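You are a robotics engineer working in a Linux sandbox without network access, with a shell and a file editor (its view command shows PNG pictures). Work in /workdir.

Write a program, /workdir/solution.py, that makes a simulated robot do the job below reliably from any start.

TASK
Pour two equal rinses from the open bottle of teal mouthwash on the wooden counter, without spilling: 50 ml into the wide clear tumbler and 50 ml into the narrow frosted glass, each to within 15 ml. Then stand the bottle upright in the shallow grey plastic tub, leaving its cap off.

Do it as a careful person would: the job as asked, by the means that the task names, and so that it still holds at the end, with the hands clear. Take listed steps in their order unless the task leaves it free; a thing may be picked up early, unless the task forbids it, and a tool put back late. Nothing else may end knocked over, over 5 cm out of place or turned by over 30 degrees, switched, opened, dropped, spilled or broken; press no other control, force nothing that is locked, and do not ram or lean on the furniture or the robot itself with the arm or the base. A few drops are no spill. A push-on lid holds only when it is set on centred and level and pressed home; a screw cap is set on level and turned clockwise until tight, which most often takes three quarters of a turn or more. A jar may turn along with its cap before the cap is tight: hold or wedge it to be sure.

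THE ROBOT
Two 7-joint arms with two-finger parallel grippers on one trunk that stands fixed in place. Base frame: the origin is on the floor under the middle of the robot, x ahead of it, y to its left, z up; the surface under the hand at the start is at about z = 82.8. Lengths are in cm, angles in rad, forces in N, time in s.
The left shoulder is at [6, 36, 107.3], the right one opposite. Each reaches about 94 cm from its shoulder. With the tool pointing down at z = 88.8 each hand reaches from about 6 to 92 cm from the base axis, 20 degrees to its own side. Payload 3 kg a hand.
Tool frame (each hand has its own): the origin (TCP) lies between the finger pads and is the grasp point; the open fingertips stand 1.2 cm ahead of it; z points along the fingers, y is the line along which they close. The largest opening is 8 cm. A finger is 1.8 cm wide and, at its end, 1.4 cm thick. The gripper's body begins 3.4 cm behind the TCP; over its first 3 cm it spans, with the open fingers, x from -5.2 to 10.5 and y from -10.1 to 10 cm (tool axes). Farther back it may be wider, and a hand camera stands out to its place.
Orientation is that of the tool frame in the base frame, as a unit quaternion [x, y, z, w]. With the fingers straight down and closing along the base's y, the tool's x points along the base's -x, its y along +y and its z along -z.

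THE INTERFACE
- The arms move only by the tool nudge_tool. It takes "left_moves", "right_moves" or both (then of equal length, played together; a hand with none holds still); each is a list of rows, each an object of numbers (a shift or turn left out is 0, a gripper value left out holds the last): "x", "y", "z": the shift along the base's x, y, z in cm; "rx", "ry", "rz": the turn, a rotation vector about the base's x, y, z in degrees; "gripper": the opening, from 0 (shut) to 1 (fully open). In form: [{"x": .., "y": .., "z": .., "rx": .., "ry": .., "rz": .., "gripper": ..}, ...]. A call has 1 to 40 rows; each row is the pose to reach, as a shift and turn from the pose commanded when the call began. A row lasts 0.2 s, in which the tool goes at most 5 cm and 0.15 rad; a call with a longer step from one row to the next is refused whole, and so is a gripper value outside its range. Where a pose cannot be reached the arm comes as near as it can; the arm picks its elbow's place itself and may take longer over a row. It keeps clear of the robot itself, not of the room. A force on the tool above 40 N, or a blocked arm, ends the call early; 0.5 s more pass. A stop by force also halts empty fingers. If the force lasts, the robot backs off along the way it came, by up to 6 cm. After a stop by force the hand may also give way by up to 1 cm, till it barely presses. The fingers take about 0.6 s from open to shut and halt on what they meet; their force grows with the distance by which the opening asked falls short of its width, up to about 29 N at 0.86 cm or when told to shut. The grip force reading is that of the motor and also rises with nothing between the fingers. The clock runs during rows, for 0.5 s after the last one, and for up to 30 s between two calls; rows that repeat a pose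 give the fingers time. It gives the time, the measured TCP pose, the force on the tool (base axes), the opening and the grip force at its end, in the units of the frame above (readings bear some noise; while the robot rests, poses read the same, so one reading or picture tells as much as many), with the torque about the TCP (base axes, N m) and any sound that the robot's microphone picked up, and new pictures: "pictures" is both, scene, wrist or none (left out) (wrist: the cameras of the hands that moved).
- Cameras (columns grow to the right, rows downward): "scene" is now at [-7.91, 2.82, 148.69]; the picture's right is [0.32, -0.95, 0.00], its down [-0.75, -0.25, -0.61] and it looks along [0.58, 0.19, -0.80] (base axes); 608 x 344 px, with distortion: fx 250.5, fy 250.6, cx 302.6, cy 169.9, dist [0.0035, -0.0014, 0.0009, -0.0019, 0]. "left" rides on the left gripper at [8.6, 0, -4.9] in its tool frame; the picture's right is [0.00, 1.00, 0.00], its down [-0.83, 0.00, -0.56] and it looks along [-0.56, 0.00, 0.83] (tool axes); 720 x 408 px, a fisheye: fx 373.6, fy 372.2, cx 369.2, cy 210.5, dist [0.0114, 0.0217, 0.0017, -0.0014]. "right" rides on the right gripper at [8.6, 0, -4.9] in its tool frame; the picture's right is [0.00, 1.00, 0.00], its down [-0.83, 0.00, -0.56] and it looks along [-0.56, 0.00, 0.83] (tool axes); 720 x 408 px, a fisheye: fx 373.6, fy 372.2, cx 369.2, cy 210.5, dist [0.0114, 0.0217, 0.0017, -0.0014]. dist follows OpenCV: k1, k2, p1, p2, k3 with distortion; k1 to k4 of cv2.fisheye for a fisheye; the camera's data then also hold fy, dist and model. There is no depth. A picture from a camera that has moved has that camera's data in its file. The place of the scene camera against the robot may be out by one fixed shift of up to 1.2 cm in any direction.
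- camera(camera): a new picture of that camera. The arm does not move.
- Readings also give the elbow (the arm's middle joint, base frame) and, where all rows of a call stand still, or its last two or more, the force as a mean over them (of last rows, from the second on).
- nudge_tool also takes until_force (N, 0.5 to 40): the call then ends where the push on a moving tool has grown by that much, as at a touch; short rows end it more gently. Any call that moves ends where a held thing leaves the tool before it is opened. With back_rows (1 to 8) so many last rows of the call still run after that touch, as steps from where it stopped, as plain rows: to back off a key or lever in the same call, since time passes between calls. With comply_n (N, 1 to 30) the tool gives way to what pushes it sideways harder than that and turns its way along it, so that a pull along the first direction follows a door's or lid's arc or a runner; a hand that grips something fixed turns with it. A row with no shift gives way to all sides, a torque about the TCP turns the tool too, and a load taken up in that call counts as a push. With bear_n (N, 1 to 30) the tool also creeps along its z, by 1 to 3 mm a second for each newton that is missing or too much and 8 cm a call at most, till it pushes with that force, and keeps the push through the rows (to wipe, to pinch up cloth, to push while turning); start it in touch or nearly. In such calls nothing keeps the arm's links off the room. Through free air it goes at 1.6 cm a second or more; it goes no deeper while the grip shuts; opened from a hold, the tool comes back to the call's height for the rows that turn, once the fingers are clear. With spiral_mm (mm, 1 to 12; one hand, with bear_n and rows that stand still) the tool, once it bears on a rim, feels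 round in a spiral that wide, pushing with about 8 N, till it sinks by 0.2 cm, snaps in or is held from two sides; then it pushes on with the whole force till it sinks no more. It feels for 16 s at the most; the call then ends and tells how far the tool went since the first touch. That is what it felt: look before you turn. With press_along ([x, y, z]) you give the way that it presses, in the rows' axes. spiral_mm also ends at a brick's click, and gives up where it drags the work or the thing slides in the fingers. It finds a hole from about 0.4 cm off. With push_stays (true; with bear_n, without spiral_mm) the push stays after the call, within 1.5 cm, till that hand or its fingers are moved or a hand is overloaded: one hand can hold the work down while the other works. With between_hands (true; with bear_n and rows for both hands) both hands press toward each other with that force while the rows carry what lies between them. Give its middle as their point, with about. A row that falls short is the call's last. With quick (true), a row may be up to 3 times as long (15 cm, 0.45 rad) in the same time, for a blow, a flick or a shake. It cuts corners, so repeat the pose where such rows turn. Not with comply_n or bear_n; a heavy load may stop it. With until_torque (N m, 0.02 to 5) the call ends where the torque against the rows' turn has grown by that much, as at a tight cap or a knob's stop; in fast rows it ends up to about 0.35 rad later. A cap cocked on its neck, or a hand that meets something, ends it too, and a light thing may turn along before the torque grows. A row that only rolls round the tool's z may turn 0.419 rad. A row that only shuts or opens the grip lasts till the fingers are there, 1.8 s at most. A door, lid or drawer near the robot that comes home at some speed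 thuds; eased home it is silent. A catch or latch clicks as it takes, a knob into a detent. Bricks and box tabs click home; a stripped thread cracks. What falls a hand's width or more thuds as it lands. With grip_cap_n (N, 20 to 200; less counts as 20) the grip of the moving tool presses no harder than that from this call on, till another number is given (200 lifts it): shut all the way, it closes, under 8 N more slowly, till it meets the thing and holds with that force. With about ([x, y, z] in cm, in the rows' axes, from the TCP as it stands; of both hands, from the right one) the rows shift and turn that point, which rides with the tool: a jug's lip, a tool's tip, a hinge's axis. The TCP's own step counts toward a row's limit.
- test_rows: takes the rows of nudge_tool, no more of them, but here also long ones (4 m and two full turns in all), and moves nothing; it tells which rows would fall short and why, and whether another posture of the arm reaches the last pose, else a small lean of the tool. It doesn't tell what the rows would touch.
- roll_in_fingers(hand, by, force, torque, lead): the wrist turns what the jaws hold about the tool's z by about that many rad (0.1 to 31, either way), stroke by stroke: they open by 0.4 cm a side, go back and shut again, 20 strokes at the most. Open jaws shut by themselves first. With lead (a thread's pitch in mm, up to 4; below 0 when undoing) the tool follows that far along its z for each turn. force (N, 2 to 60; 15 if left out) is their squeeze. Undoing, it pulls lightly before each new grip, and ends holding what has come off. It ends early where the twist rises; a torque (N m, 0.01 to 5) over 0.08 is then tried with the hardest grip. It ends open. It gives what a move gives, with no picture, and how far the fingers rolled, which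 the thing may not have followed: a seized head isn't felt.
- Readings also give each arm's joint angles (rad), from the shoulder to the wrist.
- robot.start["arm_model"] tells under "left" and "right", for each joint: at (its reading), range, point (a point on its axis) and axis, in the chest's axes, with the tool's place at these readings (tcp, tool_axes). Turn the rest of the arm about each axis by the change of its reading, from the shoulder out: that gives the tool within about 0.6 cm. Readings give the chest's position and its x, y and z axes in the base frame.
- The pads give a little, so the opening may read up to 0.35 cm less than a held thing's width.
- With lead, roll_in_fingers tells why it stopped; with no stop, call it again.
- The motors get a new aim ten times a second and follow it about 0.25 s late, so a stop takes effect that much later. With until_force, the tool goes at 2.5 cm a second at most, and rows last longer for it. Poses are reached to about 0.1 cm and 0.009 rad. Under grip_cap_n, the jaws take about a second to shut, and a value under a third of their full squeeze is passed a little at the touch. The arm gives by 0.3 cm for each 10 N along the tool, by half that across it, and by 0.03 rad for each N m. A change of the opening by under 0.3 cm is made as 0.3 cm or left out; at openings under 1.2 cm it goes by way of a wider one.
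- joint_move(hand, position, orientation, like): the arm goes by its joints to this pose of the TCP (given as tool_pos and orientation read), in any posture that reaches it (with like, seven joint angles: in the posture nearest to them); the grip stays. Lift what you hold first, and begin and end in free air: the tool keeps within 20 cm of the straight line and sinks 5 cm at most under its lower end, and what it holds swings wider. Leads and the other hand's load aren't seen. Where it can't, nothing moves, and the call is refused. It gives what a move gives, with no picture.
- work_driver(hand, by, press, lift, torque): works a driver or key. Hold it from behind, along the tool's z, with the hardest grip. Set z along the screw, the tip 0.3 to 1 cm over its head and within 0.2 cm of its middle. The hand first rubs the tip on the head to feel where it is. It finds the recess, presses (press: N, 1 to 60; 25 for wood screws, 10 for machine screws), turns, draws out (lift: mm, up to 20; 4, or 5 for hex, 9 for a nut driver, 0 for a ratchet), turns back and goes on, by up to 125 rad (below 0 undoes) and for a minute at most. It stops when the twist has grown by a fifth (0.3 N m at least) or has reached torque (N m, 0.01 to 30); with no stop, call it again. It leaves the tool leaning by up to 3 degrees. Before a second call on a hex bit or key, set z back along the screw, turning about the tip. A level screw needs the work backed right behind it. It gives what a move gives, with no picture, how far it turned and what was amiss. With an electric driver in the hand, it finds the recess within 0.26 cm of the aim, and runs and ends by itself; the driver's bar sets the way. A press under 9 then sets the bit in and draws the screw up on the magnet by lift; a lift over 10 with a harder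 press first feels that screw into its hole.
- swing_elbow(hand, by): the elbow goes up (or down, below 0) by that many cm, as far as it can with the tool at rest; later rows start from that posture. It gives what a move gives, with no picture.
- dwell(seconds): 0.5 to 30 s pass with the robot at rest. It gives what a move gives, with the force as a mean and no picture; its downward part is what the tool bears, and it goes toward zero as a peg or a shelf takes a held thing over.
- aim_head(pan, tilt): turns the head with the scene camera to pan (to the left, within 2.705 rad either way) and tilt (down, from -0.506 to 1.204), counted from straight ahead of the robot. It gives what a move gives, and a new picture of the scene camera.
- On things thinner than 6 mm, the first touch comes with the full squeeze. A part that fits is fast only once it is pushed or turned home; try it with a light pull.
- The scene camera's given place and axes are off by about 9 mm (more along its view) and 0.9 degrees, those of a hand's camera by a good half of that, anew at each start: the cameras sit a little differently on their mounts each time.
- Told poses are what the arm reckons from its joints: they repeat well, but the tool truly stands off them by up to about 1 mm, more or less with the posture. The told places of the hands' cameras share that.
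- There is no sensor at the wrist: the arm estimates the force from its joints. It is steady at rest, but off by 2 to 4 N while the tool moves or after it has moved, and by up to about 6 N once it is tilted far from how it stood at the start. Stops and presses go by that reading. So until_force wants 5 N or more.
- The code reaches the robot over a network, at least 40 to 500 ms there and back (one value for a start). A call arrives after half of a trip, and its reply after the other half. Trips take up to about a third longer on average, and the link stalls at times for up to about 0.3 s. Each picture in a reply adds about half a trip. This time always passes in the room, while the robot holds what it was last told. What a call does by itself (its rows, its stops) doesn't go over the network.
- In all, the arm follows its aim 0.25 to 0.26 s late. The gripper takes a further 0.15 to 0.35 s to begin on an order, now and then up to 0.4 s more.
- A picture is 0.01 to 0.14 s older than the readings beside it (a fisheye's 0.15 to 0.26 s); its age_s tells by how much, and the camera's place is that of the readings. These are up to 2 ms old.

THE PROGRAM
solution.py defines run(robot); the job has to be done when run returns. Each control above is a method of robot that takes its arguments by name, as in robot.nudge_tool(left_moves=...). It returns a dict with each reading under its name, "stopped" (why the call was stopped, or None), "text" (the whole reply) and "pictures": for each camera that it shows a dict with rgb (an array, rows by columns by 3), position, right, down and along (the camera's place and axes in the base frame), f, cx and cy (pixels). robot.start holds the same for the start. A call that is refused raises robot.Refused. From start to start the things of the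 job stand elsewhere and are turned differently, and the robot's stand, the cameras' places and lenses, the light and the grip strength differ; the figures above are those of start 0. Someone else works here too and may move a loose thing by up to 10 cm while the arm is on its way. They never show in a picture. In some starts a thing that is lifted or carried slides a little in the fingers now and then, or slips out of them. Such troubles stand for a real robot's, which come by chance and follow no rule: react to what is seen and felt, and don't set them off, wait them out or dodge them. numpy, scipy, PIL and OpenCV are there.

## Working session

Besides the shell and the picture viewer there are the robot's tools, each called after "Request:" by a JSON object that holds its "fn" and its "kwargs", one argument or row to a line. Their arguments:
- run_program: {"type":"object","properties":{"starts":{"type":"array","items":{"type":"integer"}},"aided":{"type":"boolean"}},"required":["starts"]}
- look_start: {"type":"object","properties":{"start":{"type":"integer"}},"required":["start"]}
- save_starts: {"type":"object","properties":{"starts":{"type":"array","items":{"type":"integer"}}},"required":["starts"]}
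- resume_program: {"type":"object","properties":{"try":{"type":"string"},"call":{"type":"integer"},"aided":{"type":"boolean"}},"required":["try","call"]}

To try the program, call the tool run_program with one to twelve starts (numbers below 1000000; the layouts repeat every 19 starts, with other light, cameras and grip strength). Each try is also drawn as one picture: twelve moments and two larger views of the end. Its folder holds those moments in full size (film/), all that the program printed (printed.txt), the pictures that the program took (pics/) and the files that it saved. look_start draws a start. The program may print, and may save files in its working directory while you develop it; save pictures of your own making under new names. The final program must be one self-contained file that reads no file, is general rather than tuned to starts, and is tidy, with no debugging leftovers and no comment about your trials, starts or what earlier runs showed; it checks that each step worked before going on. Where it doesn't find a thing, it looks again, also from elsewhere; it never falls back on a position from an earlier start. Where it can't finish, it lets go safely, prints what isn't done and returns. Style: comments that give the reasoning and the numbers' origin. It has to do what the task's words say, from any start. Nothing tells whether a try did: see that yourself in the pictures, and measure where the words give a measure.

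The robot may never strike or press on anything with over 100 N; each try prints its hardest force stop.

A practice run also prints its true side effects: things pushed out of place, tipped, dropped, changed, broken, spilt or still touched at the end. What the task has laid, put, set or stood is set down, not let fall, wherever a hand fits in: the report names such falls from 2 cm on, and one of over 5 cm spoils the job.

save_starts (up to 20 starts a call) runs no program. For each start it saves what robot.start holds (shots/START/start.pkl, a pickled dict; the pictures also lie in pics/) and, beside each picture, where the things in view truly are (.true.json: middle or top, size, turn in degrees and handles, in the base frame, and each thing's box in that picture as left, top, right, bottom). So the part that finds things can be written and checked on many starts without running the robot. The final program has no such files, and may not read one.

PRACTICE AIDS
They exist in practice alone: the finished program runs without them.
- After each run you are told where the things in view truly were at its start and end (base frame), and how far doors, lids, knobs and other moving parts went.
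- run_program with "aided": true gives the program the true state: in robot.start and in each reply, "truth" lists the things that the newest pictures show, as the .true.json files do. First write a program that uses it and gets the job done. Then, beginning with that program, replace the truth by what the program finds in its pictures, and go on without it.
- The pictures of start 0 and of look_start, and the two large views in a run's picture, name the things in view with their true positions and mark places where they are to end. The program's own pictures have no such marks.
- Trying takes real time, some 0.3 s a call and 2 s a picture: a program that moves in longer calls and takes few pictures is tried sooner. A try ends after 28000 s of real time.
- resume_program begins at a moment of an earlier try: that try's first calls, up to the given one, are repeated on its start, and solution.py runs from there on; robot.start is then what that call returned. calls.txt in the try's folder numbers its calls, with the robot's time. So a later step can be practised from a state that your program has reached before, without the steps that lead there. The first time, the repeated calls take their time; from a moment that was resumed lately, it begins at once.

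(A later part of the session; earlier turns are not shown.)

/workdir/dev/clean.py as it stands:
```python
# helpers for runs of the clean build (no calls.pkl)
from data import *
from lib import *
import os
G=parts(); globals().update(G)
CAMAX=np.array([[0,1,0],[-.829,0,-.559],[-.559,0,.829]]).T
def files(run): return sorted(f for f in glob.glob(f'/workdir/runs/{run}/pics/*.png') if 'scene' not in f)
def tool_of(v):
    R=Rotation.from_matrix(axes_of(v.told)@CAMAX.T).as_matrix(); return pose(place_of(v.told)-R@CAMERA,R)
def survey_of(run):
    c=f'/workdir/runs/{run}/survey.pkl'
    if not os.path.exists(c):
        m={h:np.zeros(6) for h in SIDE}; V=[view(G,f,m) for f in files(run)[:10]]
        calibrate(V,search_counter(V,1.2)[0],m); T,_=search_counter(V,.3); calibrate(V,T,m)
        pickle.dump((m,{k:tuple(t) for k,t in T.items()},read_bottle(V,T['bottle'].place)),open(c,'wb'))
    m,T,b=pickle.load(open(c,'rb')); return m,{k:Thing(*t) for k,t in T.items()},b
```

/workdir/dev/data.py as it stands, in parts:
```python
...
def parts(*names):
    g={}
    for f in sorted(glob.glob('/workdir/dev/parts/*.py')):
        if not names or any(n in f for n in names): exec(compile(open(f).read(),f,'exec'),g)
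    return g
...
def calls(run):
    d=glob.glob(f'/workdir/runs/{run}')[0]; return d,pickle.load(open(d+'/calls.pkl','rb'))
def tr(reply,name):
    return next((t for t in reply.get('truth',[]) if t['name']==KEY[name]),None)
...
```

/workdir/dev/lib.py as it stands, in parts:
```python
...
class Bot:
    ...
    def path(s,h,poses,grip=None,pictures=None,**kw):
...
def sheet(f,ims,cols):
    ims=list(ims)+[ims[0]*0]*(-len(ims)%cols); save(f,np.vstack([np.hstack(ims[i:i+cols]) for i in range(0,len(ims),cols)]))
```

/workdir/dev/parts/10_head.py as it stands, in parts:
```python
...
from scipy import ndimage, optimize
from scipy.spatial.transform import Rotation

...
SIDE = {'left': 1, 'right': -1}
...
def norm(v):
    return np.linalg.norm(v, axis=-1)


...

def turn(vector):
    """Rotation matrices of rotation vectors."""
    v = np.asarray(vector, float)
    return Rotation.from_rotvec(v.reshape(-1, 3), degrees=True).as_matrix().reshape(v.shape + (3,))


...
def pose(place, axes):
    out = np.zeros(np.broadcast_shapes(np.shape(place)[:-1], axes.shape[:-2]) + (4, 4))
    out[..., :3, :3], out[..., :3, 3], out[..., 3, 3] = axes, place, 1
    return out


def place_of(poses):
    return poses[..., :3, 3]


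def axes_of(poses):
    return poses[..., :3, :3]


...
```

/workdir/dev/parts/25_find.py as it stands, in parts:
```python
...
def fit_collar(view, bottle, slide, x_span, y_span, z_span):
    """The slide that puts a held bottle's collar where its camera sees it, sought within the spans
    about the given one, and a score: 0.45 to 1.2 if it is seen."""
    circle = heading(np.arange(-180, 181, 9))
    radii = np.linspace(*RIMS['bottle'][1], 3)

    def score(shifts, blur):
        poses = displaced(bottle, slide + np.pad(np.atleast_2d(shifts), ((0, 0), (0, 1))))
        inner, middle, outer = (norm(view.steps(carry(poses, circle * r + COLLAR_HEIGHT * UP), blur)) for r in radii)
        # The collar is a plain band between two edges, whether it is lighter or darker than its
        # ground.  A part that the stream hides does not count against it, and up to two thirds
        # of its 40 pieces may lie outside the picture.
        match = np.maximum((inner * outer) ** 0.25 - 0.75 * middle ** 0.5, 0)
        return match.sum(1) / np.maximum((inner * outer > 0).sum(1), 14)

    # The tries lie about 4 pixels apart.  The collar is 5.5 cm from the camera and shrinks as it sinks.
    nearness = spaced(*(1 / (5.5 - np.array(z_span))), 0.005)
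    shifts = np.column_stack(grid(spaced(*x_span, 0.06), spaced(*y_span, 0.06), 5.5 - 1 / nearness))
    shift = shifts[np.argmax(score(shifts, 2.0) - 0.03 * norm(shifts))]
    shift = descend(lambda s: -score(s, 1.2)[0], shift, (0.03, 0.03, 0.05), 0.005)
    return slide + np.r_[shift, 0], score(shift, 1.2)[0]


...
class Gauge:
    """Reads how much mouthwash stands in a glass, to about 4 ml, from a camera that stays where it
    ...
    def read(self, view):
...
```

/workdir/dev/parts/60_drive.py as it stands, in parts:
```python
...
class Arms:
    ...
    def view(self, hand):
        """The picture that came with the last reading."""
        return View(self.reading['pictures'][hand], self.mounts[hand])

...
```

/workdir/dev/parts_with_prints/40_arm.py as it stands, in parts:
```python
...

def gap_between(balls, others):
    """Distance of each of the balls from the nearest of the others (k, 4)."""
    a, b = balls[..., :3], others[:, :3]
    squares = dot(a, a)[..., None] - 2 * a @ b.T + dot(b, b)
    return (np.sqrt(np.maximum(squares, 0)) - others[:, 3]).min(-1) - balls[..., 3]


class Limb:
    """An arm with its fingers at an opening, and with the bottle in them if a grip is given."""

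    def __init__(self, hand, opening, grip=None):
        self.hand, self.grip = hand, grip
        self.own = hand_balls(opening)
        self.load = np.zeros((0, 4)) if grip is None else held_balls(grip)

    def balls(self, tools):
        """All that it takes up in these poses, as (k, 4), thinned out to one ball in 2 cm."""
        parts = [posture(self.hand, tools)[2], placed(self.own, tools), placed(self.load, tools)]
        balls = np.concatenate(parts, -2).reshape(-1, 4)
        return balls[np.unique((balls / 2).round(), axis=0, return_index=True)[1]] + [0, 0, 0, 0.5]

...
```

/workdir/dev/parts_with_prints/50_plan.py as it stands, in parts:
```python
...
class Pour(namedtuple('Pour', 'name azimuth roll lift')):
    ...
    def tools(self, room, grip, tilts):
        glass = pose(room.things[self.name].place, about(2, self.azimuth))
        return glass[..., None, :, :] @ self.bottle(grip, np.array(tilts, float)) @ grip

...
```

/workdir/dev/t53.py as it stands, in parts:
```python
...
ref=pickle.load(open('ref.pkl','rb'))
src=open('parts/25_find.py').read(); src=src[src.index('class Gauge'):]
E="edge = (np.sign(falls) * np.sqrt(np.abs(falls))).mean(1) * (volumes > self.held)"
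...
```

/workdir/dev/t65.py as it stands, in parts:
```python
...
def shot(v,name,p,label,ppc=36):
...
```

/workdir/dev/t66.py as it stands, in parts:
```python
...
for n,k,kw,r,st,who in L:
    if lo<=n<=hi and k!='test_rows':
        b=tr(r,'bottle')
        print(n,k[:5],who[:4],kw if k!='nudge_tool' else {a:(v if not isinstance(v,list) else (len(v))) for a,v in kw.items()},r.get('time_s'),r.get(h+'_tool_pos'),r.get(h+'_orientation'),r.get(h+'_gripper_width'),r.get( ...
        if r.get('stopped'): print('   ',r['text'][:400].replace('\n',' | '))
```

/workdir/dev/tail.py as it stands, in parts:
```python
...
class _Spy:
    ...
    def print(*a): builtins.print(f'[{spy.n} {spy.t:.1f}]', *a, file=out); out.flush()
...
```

```bash
cd /workdir/dev; python - <<'E'
f='parts/40_arm.py'; s=open(f).read()
old=s[s.index("def gap_between"):s.index("class Limb:")]
new='''def gap_between(balls, others):
    """Distance of each of the balls from the nearest of the others (k, 4)."""
    gaps = [(cdist(some, others[:, :3]) - others[:, 3]).min(1) for some in batches(balls[..., :3].reshape(-1, 3))]
    return np.concatenate(gaps).reshape(balls.shape[:-1]) - balls[..., 3]


'''
open(f,'w').write(s.replace(old,new))
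f='parts/10_head.py'; s=open(f).read()
s=s.replace("from scipy.spatial.transform import Rotation","from scipy.spatial.distance import cdist\nfrom scipy.spatial.transform import Rotation")
s=s.replace('''def turn(vector):''','''def batches(array):
    """The rows, up to 1000 at a time, so that what is worked out for each of them fits into memory."""
    return np.array_split(array, len(array) // 1000 + 1)


def turn(vector):''')
open(f,'w').write(s)
f='parts/25_find.py'; s=open(f).read()
s=s.replace("    shift = shifts[np.argmax(score(shifts, 2.0) - 0.03 * norm(shifts))]\n","    shift = shifts[np.argmax(np.concatenate([score(some, 2.0) for some in batches(shifts)]) - 0.03 * norm(shifts))]\n")
open(f,'w').write(s)
E
python t70.py 019_start3810; cat ../runs/019_start3816/calls.txt | tr '\n' ';' | sed 's/nudge_tool/N/g; s/test_rows/T/g; s/camera/C/g; s/ s / /g' | cut -c1-2400; ls ../runs/019_start3816/pics/*.png | sed 's/.*\///; s/.png//' | tr '\n' ' '
```

```text
rss 94
views          peak +  81 MB kept + 78  rss 184 maxrss 184  0.1s
search         peak +  26 MB kept +  0  rss 189 maxrss 214  4.5s
calib          peak +   9 MB kept +  0  rss 192 maxrss 214  3.4s
search         peak +  26 MB kept +  0  rss 190 maxrss 215  4.4s
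calib          peak +   9 MB kept +  0  rss 192 maxrss 215  3.4s
room           peak +  39 MB kept +  5  rss 214 maxrss 227  0.8s
bottle         peak +  50 MB kept +  0  rss 217 maxrss 244  0.8s
near           peak +   7 MB kept +  0  rss 217 maxrss 244  1.3s
prospects      peak +  13 MB kept +  0  rss 211 maxrss 244  1.5s
collar         peak +   7 MB kept +  6  rss 212 maxrss 244  0.1s
track          peak +  12 MB kept + 10  rss 212 maxrss 244  0.3s
plans          peak +  15 MB kept +  2  rss 212 maxrss 244  3.7s
plans          peak +  13 MB kept +  0  rss 212 maxrss 244  0.8s
576
stands         peak +  14 MB kept +  0  rss 212 maxrss 244  0.0s
routes         peak +   1 MB kept +  0  rss 212 maxrss 244  0.4s
viewpoints     peak +  17 MB kept +  0  rss 212 maxrss 244  0.1s
1 3.1 N;2 6.4 N;3 6.5 C;4 8.8 N;5 8.9 C;6 10.8 N;7 10.9 C;8 13.1 N;9 13.2 C;10 17.5 N;11 21.4 N;12 21.5 C;13 23.8 N;14 23.9 C;15 25.9 N;16 26.0 C;17 28.4 N;18 28.6 C;19 33.0 N;20 52.6 N;21 52.8 T;22 56.2 N;23 56.3 C;24 58.3 N;25 60.0 N;26 60.1 C;27 61.9 N;28 63.2 N;29 63.4 C;30 63.8 T;31 65.8 N;32 65.9 C;33 67.8 N;34 69.0 N;35 69.1 C;36 71.1 N;37 71.2 C;38 77.0 T;39 80.8 N;40 80.9 C;41 81.6 T;42 85.8 N;43 85.9 C;44 87.8 N;45 87.9 C;46 88.0 C;47 89.9 N;48 91.4 N;49 92.9 N;50 94.2 N;51 95.5 N;52 96.9 N;53 98.2 N;54 100.0 N;55 100.0 C;56 100.2 C;57 102.5 N;58 103.8 N;59 105.0 N;60 106.3 N;61 107.6 N;62 108.8 N;63 110.1 N;64 111.6 N;65 112.9 N;66 114.6 N;67 114.7 C;68 116.6 N;69 116.7 C;70 117.3 T;71 120.8 N;72 121.2 T;73 123.0 N;74 123.1 C;75 124.9 N;76 125.0 C;77 127.4 N;78 127.5 C;79 129.9 N;80 130.0 C;81 131.6 N;82 133.6 N;83 133.7 C;84 134.1 T;85 136.1 N;86 136.2 C;87 138.1 N;88 139.8 N;89 139.9 C;90 141.9 N;91 143.3 N;92 143.5 C;93 143.8 T;94 145.0 N;95 145.1 C;96 147.1 N;97 149.0 N;98 149.1 C;99 151.0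 N;100 151.2 C;101 155.9 T;102 161.9 N;103 162.0 C;104 162.5 C;105 163.3 T;106 165.5 N;107 165.6 C;108 167.4 N;109 167.5 C;110 169.9 N;111 170.1 C;112 172.5 N;113 172.6 C;114 174.2 N;115 176.2 N;116 176.3 C;117 176.6 T;118 178.7 N;119 178.8 C;120 180.7 N;121 182.4 N;122 182.5 C;123 184.7 N;124 186.3 N;125 186.4 C;126 186.7 T;127 189.9 N;128 190.4 T;129 195.4 N;130 195.5 C;131 195.8 T;132 201.1 N;133 202.7 N;134 202.8 C;135 203.1 T;136 207.1 N;137 207.2 C;138 207.4 T;139 211.0 N;140 211.6 T;141 216.8 N;142 219.3 N;143 219.5 T;144 225.4 N;145 226.9 N;146 227.2 T;147 232.6 N;148 234.9 N;149 235.2 T;150 240.4 N;151 241.8 N;152 242.2 T;153 247.6 N;154 249.2 N;155 249.4 T;156 255.4 N;157 256.8 N;158 257.1 T;159 263.1 N;160 264.9 N;161 265.2 T;162 271.2 N;163 272.6 N;164 272.9 T;165 278.9 N;166 280.5 N;167 280.7 T;168 285.9 N;169 287.3 N;170 287.6 T;171 292.8 N;172 294.6 N;173 294.9 T;174 300.1 N;175 301.5 N;176 301.9 T;177 307.1 N;178 308.7 N;179 308.9 T;180 314.1 N;181 315.5 N;182 315.8 T;183 321.0 N;184 322.6 N;185 322.8 T;186 328.1 N;187 329.6 N;188 329.9 T;189 335.1 N;190 336.8 N;191 337.0 T;192 342.2 N;193 343.8 N;194 344.1 T;195 349.4 N;196 351.0 N;197 351.2 T;198 356.4 N;199 357.8 N;200 358.1 T;201 363.3 N;202 364.9 N;203 365.1 T;204 370.4 N;205 372.5 N;206 372.8 T;207 379.0 N;208 380.6 N;209 380.9 T;210 386.1 N;211 387.5 N;
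000_left 000_right 000_scene 004_right 006_right 008_right 011_right 015_left 017_left 019_left 022_left 028_right 032_right 035_right 039_right 043_right 045_right 049_right 053_right 055_left 056_right 057_left 057_right 058_left 058_right 060_left 060_right 061_left 061_right 062_left 062_right 063_left 063_right 065_left 065_right 067_left 068_right 069_left 069_right 071_left 071_right 072_left 072_right 073_left 073_right 074_left 074_right 075_left 075_right 077_left 077_right 078_left 078_right 079_left 079_right 082_left 084_right 090_right 092_right 095_right 097_right 100_right 104_right 107_right 111_right 114_right 117_right 120_right 124_right 125_right 128_right 130_right 132_right 135_right 138_right 141_right 145_right 148_right 154_left 158_left 162_left 
```

```bash
cd /workdir/dev; cat > t71.py <<'E'
# true in-hand history of every hold in the dev runs
from data import *
G=parts(); globals().update(G)
np.set_printoptions(precision=1,suppress=True,linewidth=220)
ALL=[]
for d in sorted(glob.glob('/workdir/runs/01[0-9]*/calls.pkl')):
    run=d.split('/')[-2]; d,L=calls(run); holds=[]; cur=None; t0=0; w={}; tools={}
    for i,(n,k,kw,r,st,who) in enumerate(L):
        t=r.get('time_s',t0)
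        for h in SIDE:
            if h+'_gripper_width' in r: w[h]=r[h+'_gripper_width']; tools[h]=pose(r[h+'_tool_pos'],Rotation.from_quat(r[h+'_orientation']).as_matrix())
        H=st['hold']; b=tr(r,'bottle')
        if not H: cur=None
        elif b and k!='test_rows':
            h=H['hand']; p=(b['centre']-place_of(tools[h]))@axes_of(tools[h])
            if cur is None or (k=='nudge_tool' and who[1:3]==['follow','grasp']):
                pb=tr(L[i-1][3],'bottle'); tl=st['tools'][h]
                cur=dict(run=run,n=n,style=H['style'],t0=t0,p0=(pb['centre']-place_of(tl))@axes_of(tl),ev=[],moving=0); cur['p']=cur['p0']; holds.append(cur)
            if k=='nudge_tool': cur['moving']+=kw.get(h+'_moves',0)*.2
            if norm(p-cur['p'])>0.3:
                cur['ev'].append((n,who[2] if k=='nudge_tool' else 'cam',round(t-cur['t0']),(p-cur['p0'])[[0,2]],round(float(norm(p-cur['p'])),1),w[h],b['tilt'])); cur['p']=p
            cur['t1']=t
        t0=t
    if any(c['ev'] for c in holds):
        for c in holds: print(run,c['n'],'s%d'%c['style'],'held %d mov %d'%(c['t1']-c['t0'],c['moving']),' '.join(f"[{e[1][:5]} {e[2]}s {e[3]} d{e[4]} w{e[5]:.1f}]" for e in c['ev']))
    ALL.append((run,holds))
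print(len(ALL),'runs',sum(len(h) for _,h in ALL),'lifts')
pickle.dump(ALL,open('/tmp/holds.pkl','wb'))
E
python t71.py | cut -c1-330
```

```text
010_start3 27 s1 held 82 mov 30 [cam 16s [-0.3 -0.1] d0.3 w4.1]
010_start8 27 s1 held 58 mov 19 [trave 6s [0.3 0.8] d0.9 w4.0]
010_start8 81 s1 held 52 mov 13 [trave 19s [0.5 0.9] d1.0 w4.0] [move 45s [0.6 1.2] d0.3 w4.0]
010_start8 126 s1 held 95 mov 22 [trave 7s [0.1 0.3] d0.3 w4.1] [trave 62s [0.5 0.8] d0.7 w4.0]
010_start8 192 s1 held 47 mov 12 [trave 9s [0.5 1.7] d1.8 w4.0] [trave 24s [  4.5 111.1] d109.5 w0.0] [trave 26s [ -0.3 116. ] d21.5 w0.0]
011_start0 28 s0 held 2 mov 1 [grasp 2s [-8.7  8.7] d12.3 w0.0]
011_start0 58 s0 held 105 mov 36 [dose 20s [0.1 0.3] d0.3 w4.1] [cam 98s [-0.3  0.4] d0.5 w4.1] [move 100s [-0.6  0.7] d0.4 w4.1]
011_start10 27 s0 held 46 mov 14 [grasp 2s [-0.2  0.3] d0.4 w4.1] [cam 41s [-0.5  0.7] d0.5 w4.1]
011_start10 74 s0 held 2 mov 1 [grasp 2s [-8.1  8. ] d11.4 w0.0]
011_start10 97 s0 held 14 mov 7 [trave 7s [-0.3  0.3] d0.4 w4.1]
011_start10 122 s1 held 53 mov 19 
011_start10 171 s0 held 14 mov 7 
011_start2 28 s1 held 18 mov 15 [trave 8s [0.1 0.3] d0.3 w4.0] [set_d 17s [0.2 0.6] d0.3 w4.0]
011_start2 52 s0 held 2 mov 1 [grasp 2s [-8.6  8.8] d12.3 w1.4]
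011_start2 78 s0 held 104 mov 40 [cam 95s [0.2 0.3] d0.4 w4.1] [move 100s [-0.   0.7] d0.5 w4.1]
011_start5 27 s1 held 106 mov 41 [dose 29s [0.3 0.2] d0.3 w4.0] [dose 56s [0.9 0.5] d0.7 w4.0] [dose 74s [1.2 0.5] d0.3 w4.0] [set_d 107s [1.3 0.8] d0.3 w4.0]
011_start6 27 s0 held 13 mov 6 
011_start6 50 s0 held 49 mov 14 [trave 7s [0.1 0.4] d0.4 w4.1] [move 44s [0.2 0.8] d0.4 w4.0]
011_start6 100 s0 held 83 mov 28 [dose 14s [-0.2  0.4] d0.4 w4.1] [trave 74s [-0.1  0.8] d0.5 w4.1]
011_start7 27 s0 held 127 mov 36 [cam 120s [0.2 0.3] d0.3 w4.1]
011_start8 27 s0 held 11 mov 6 [grasp 2s [-0.8  0.8] d1.1 w4.1]
011_start8 47 s0 held 111 mov 36 [trave 104s [-0.2  0.3] d0.4 w4.1]
012_start21 28 s1 held 24 mov 14 
012_start21 52 s0 held 29 mov 14 [trave 14s [0.1 0.6] d0.6 w4.1] [trave 21s [0.2 1. ] d0.5 w4.0]
012_start21 77 s0 held 104 mov 22 [cam 20s [-0.3  0.2] d0.3 w4.1] [dose 64s [-0.1  0.4] d0.3 w4.1]
012_start23 27 s0 held 91 mov 31 [trave 46s [0.3 0.5] d0.6 w4.0]
012_start31 27 s0 held 24 mov 13 [trave 12s [-0.6  0.7] d0.9 w4.1] [trave 14s [-0.5  1. ] d0.3 w4.1]
012_start31 52 s0 held 57 mov 17 [cam 2s [-0.5  0.4] d0.6 w4.1] [move 53s [-0.3  0.7] d0.4 w4.1]
012_start31 109 s0 held 55 mov 22 [trave 49s [-0.4  0.7] d0.8 w4.1]
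012_start31 162 s0 held 13 mov 8 
012_start36 27 s0 held 2 mov 1 [grasp 3s [-8.  8.] d11.3 w0.0]
012_start36 53 s0 held 2 mov 1 [grasp 3s [-7.5  5.9] d9.6 w0.0]
012_start36 99 s0 held 59 mov 15 [grasp 3s [0.1 0.4] d0.4 w4.1] [fill 18s [0.3 0.8] d0.5 w4.0]
012_start36 145 s0 held 28 mov 13 [trave 13s [0.4 0.9] d1.0 w4.0] [cam 20s [0.5 1.3] d0.4 w4.0]
012_start36 170 s0 held 2 mov 1 [grasp 3s [-8.9  8.5] d12.3 w0.0]
012_start36 194 s0 held 52 mov 11 [trave 52s [0.3 0.7] d0.8 w4.0]
012_start41 27 s0 held 108 mov 27 [grasp 3s [-0.4  0.3] d0.5 w4.2]
012_start41 112 s0 held 63 mov 18 
013_start0 28 s0 held 98 mov 26 [grasp 2s [-0.4  0.4] d0.5 w4.1] [trave 56s [-0.3  0.7] d0.3 w4.1] [trave 91s [-0.6  1.2] d0.6 w4.1]
013_start10 27 s0 held 50 mov 15 [trave 43s [-0.1  0.5] d0.5 w4.1]
013_start10 75 s0 held 2 mov 1 [grasp 2s [-6.  6.] d8.5 w1.9]
013_start10 84 s0 held 15 mov 6 
013_start10 107 s1 held 51 mov 18 
013_start10 154 s0 held 16 mov 7 
013_start2 28 s1 held 19 mov 14 [trave 13s [0.2 0.6] d0.6 w4.0]
013_start2 52 s0 held 1 mov 1 [grasp 2s [-8.7  9. ] d12.5 w2.9]
013_start2 61 s0 held 55 mov 20 [fill 21s [0.2 0.3] d0.3 w4.1] [trave 45s [0.5 0.9] d0.7 w4.0]
013_start2 113 s0 held 41 mov 15 [cam 2s [0.2 0.3] d0.3 w4.1] [fill 26s [0.5 0.8] d0.6 w4.0]
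013_start36 27 s0 held 122 mov 30 [trave 14s [0.2 0.4] d0.5 w4.0] [trave 110s [0.5 0.5] d0.3 w4.0]
013_start60 48 s0 held 2 mov 1 [grasp 2s [-8.1  7.9] d11.4 w0.0]
013_start60 57 s0 held 118 mov 32 [trave 54s [0.1 0.4] d0.4 w4.1] [trave 111s [-0.   0.9] d0.5 w4.1]
013_start60 144 s0 held 48 mov 16 [trave 38s [-0.4  0.6] d0.7 w4.1] [trave 41s [-0.6  1.1] d0.5 w4.1]
013_start64 27 s0 held 133 mov 39 [trave 127s [-0.3  0.6] d0.6 w4.1]
013_start68 27 s0 held 94 mov 23 [fill 38s [0.2 0.3] d0.4 w4.1]
013_start68 96 s0 held 45 mov 16 [trave 13s [0.2 0.3] d0.4 w4.1] [trave 34s [0.3 0.6] d0.3 w4.0]
013_start8 27 s0 held 12 mov 6 [grasp 2s [-1.7  1.7] d2.4 w4.1]
013_start8 47 s0 held 105 mov 30 [fill 82s [-0.2  0.2] d0.3 w4.1]
016_start1904 27 s0 held 45 mov 14 [trave 9s [-0.3  0.6] d0.7 w4.2] [dose 20s [-0.1  0.9] d0.3 w4.2]
016_start1904 72 s0 held 9 mov 3 [trave 9s [-7.2 20.9] d25.5 w0.6]
016_start8 27 s0 held 95 mov 26 [trave 84s [-0.2  0.7] d0.7 w4.1] [set_d 93s [-0.3  0.9] d0.3 w4.1]
018_start2 28 s1 held 42 mov 20 [grasp 2s [-3.3  3.8] d5.0 w1.6] [trave 18s [-2.8  3.9] d0.5 w1.6] [set_d 40s [-2.8  4.2] d0.3 w1.5]
018_start2 67 s0 held 78 mov 23 [cam 47s [0.1 0.3] d0.3 w4.1] [move 73s [0.3 0.8] d0.5 w4.0]
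018_start3803 27 s0 held 25 mov 14 [trave 12s [-0.6  0.9] d1.1 w4.1] [move 21s [-0.6  1.2] d0.3 w4.1]
018_start3803 54 s0 held 2 mov 1 [grasp 2s [-13.9  11.4] d19.3 w0.0]
018_start5 27 s1 held 107 mov 30 [trave 101s [0.1 0.4] d0.4 w4.0]
018_start5 110 s0 held 1 mov 1 [grasp 2s [-6.9  6.5] d9.5 w0.0]
018_start5 119 s0 held 2 mov 1 [grasp 2s [-4.9  4.8] d6.9 w1.4]
018_start5 128 s0 held 85 mov 28 [trave 42s [0.  0.4] d0.4 w4.1]
018_start6 27 s0 held 13 mov 6 
018_start6 50 s0 held 51 mov 13 
018_start6 98 s0 held 13 mov 6 [grasp 3s [-1.6  1.7] d2.3 w4.1]
018_start6 118 s0 held 48 mov 14 
018_start6 160 s0 held 61 mov 24 [grasp 3s [-0.4  0.4] d0.6 w4.1]
018_start60 27 s0 held 2 mov 1 [grasp 2s [-7.1  7.5] d10.4 w0.0]
018_start60 36 s0 held 2 mov 1 [grasp 2s [-5.5  5.5] d7.8 w0.0]
018_start60 45 s0 held 13 mov 6 [grasp 3s [-1.6  1.6] d2.3 w4.1]
018_start60 65 s0 held 93 mov 28 [trave 86s [-0.1  0.5] d0.5 w4.1]
018_start7 27 s0 held 110 mov 28 [set_d 110s [0.2 0.3] d0.3 w4.1]
47 runs 100 lifts
```

```bash
cd /workdir/dev; cat t65.py; python t65.py 019 3805 3806 3807 3808 3809 3811 3812 3813 3814 3815
```

```text
# volumes from the watcher's still pictures of a clean run, as close-ups with arcs: t65.py RUN starts...
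from clean import *
def depth(name,v):
    f,r,g=HOLLOWS[name]; d=np.arange(0,8,.01); return np.interp(v,np.pi*(r+g*d/2)**2*d,d)
def stills(run,m,T):
    """last single picture of the watcher after a series of paired pictures"""
    F=files(run); ns=[int(os.path.basename(f)[:3]) for f in F]; paired=[ns.count(n)==2 and n>0 for n in ns]; out={}
    for i in range(1,len(F)):
        if paired[i-1] and not paired[i]:
            v=view(G,F[i],m); own=[view(G,f,m) for f in F[i-2:i] if f[-9:]!=F[i][-9:]][0]
            lip=carry(tool_of(own)@np.linalg.inv(GRIPS[0]),14.6*UP[None])[0]
            out[min(RINSES,key=lambda k:norm((T[k].place-lip)[:2]))]=v
    return out
def shot(v,name,p,label,ppc=36):
    cam=place_of(v.pose()); away=unit((p-cam)*[1,1,0]); side=np.cross(away,UP); w=4.3; top=6 if name=='tumbler' else 7.5
    U,W=np.meshgrid(np.arange(-w,w,1/ppc),np.arange(top,top-(9 if name=='tumbler' else 9),-1/ppc))
    im=cv2.remap(v.rgb.astype(np.uint8),*np.moveaxis(v.project(p+U[...,None]*side+W[...,None]*UP).astype(np.float32),-1,0),cv2.INTER_CUBIC)
    im=(255*(im/255.)**.7).astype(np.uint8); f,r,g=HOLLOWS[name]
    for ml,c,az in((0,(255,0,0),180),(35,(255,255,0),0),(50,(255,0,255),0),(65,(255,255,0),0)):
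        dd=depth(name,ml); Q=p+heading(azimuth_of(away)+az+np.r_[-60:-15:5,20:61:5])*(r+g*dd)+(f+dd)*UP; k=((p-cam)@away)/((Q-cam)@away); X=cam+(Q-cam)*k[:,None]-p
        for a,b in zip(X@side,X[:,2]):
            if 0<=int((top-b)*ppc)<len(im): im[int((top-b)*ppc),int((a+w)*ppc)-1:int((a+w)*ppc)+2]=c
    cv2.putText(im,label,(2,14),0,.5,(0,0,255)); return im
if __name__=='__main__':
    ims=[]
    for s in sys.argv[2:]:
        run=f'{sys.argv[1]}_start{s}'; m,T,b=survey_of(run); V=stills(run,m,T); P={l.split()[1]:l.split()[3] for l in open(f'/workdir/runs/{run}/printed.txt') if ' holds ' in l}
        ims.append(np.vstack([shot(V[k],k,T[k].place,f'{s} {P.get(k)}') if k in V else np.zeros((324,310,3),np.uint8) for k in RINSES]))
    sheet('/tmp/m.png',ims,6)
```

View /tmp/m.png

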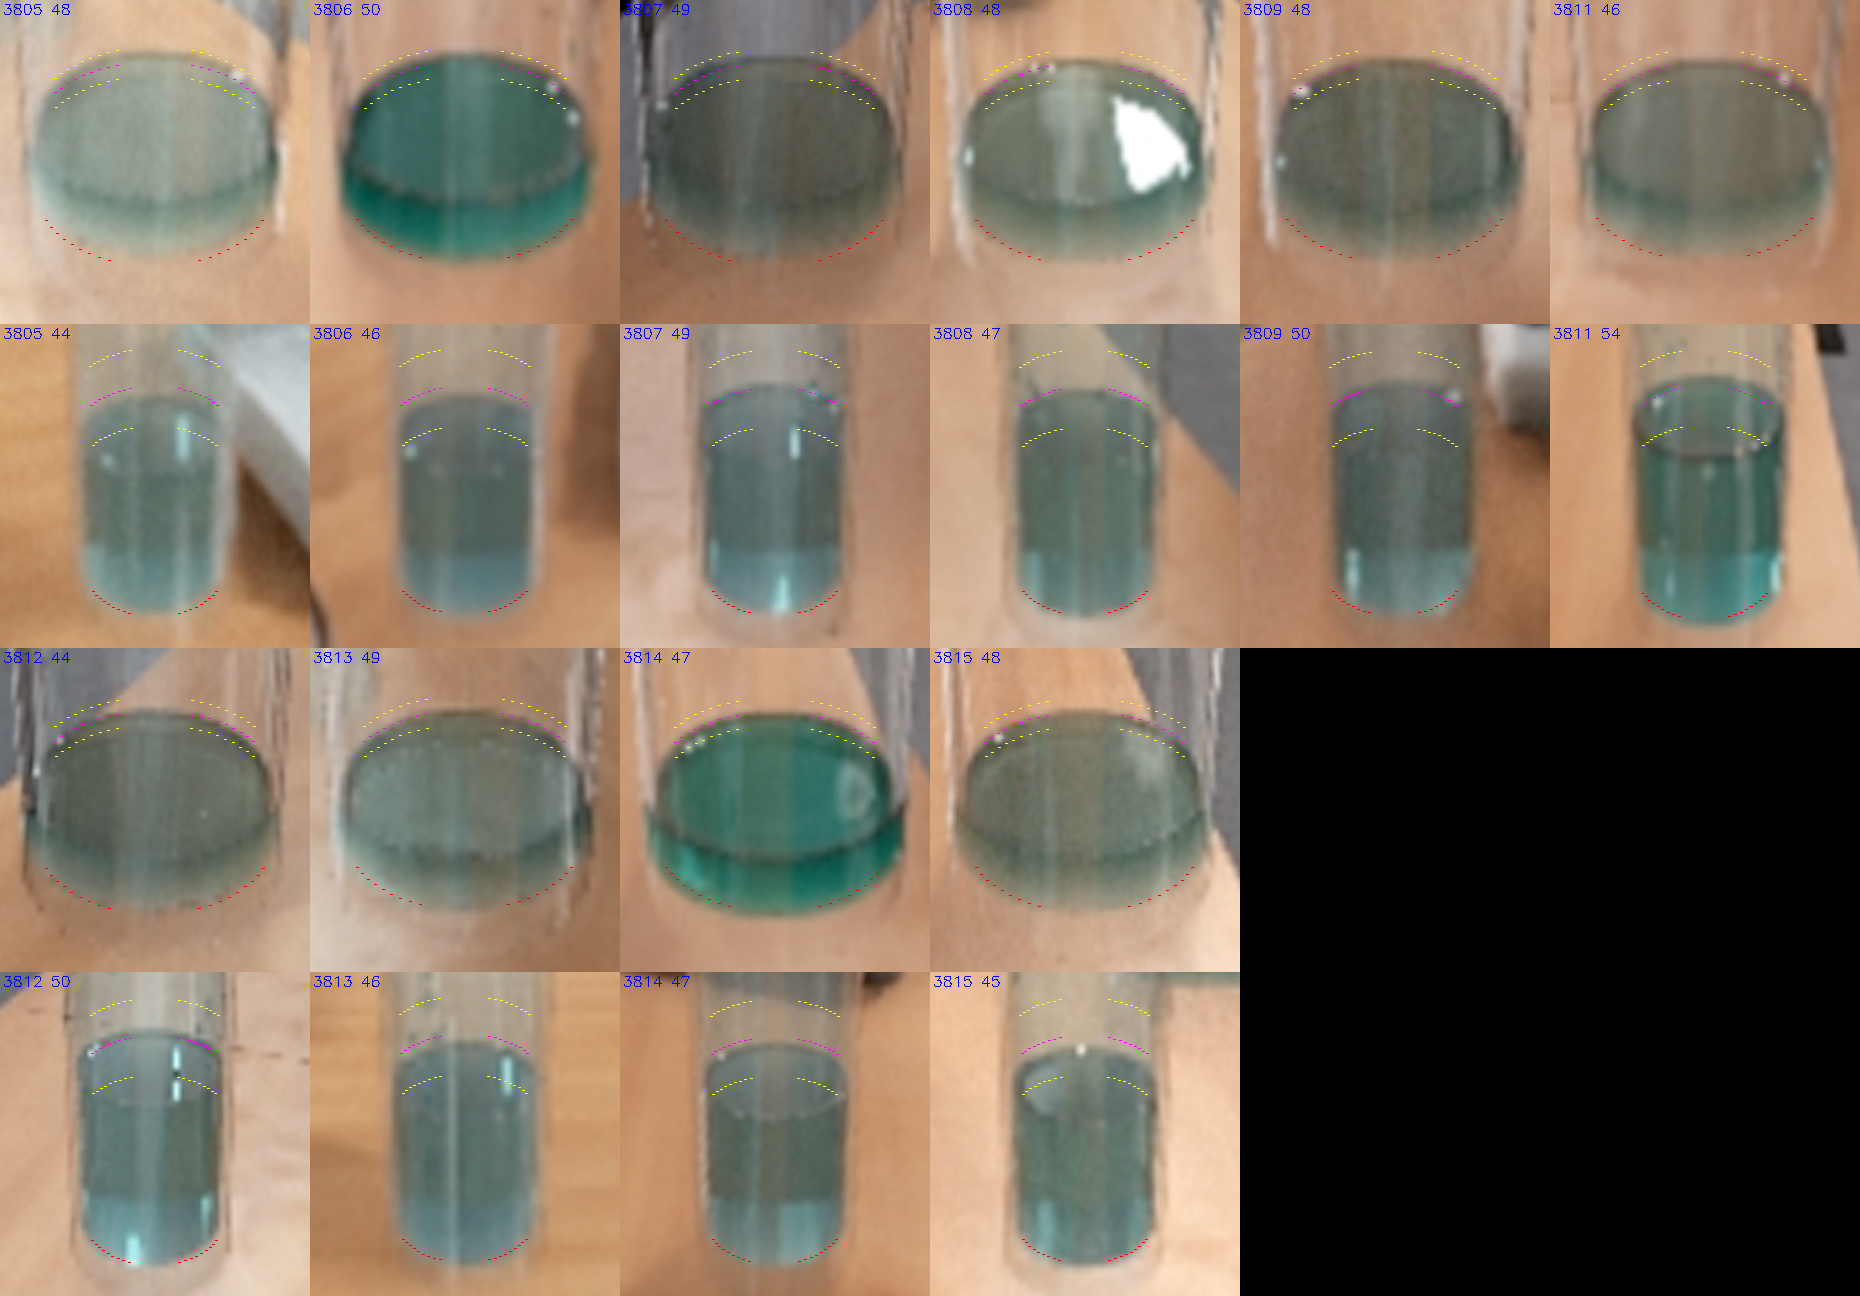

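```bash
cd /workdir/dev; sed -n '/    def read(self, view)/,$p' parts/25_find.py; cat > t72.py <<'E'
# replay the gauge on a clean run: t72.py RUN name hand first_pic last_pic held
from clean import *
from t65 import shot
run,name,hand=sys.argv[1:4]; lo,hi,held=map(int,sys.argv[4:7]); m,T,b=survey_of(run)
F=[f for f in files(run) if hand in f and lo<=int(os.path.basename(f)[:3])<=hi]
V=[view(G,f,m) for f in F]; g=Gauge(name,T[name].place,V[0],held); ims=[]
for f,v in zip(F,V):
    r=g.read(v) if v is not V[0] else held
    ims.append(shot(v,name,T[name].place,f'{os.path.basename(f)[:3]} {r:.0f}',24))
sheet('/tmp/m.png',ims,9)
E
ls ../runs/019_start3811/pics/*.png | sed 's/.*\///; s/.png//' | tr '\n' ' '
```

```text
    def read(self, view):
        pixels = view.project(self.rings)
        # Wood turns to teal at the near edge of the floor: that is the zero, whatever the camera's errors.
        blueness = np.median(sample(view.rgb[..., 2] - view.rgb[..., 0], pixels[:, self.NEAR]), 1)
        self.floor_edges += ndimage.gaussian_filter1d(blueness, 4, order=1)
        zero = self.HEIGHTS[np.argmax(self.floor_edges * (np.abs(self.HEIGHTS) < 0.6))]
        # A surface that was just poured on reads 0.08 cm higher than it settles.
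        volumes = np.interp(self.HEIGHTS - zero - 0.08, self.HEIGHTS, self.volumes)

        # Far arcs that have turned teal are under the level, and those that still show wood are over
        # it.  Shadows only make wood more orange.  Before a grey ground a still surface tells nothing.
        tones = sample(view.tones, pixels)
        hue, gain = (t[:, self.FAR] @ [-1, 0.5, 0.5] for t in (tones, tones - self.first))
        under = (gain > 0.1).mean(1) - ((gain < 0.05) & (hue < -0.12)).mean(1)
        evidence = np.cumsum(under * (volumes > self.held)) * self.STEP
        if evidence.max() < 0.1:
            return self.held

        # The surface is the ring across which the loss of red falls off most steeply, all round.
        loss = 1 - np.exp(-np.maximum((tones - self.first) @ [-1, 0.3, 0.3], 0))
        falls = -ndimage.gaussian_filter(loss, (4, 1), order=(1, 0)) / self.STEP
        edge = (np.sign(falls) * np.sqrt(np.abs(falls)) * self.weights).mean(1) * (volumes > self.held)
        best = np.argmax(edge + 0.3 * evidence)
        # A surface scores 0.3 to 0.8, a stream with drops on the wall about 0.1.
        return float(volumes[best]) if edge[best] > 0.15 else self.held
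000_left 000_right 000_scene 004_right 006_right 009_right 011_right 015_left 018_left 020_left 023_left 030_left 034_left 037_left 041_left 044_left 047_right 048_left 049_left 049_right 051_left 051_right 052_left 052_right 053_left 053_right 055_left 055_right 056_left 056_right 057_left 057_right 060_right 062_left 069_left 073_left 075_right 076_left 077_left 077_right 078_left 078_right 080_left 080_right 081_left 081_right 082_left 082_right 083_left 083_right 085_left 085_right 086_left 086_right 087_left 087_right 090_right 091_left 092_left 092_right 093_left 093_right 095_right 096_left 097_left 097_right 100_right 111_right 116_right 119_left 123_left 125_left 127_left 129_left 133_left 141_right 144_right 146_right 150_right 153_right 155_left 156_right 157_left 157_right 159_left 159_right 160_left 160_right 161_left 161_right 162_left 162_right 163_left 163_right 164_left 164_right 165_left 165_right 166_left 166_right 168_left 168_right 169_left 169_right 170_left 170_right 172_left 174_right 182_right 185_right 188_right 190_right 192_right 195_right 196_right 
```

```bash
cd /workdir/dev; python t72.py 019_start3811 glass right 75 100 0; cp /tmp/m.png /tmp/m1.png; python t72.py 019_start3811 glass left 155 172 38; cp /tmp/m.png /tmp/m2.png; python - <<'E'
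import cv2,numpy as np
a,b=cv2.imread('/tmp/m1.png'),cv2.imread('/tmp/m2.png'); cv2.imwrite('/tmp/m.png',np.vstack([a,b]))
E
```

```text
(no output)
```

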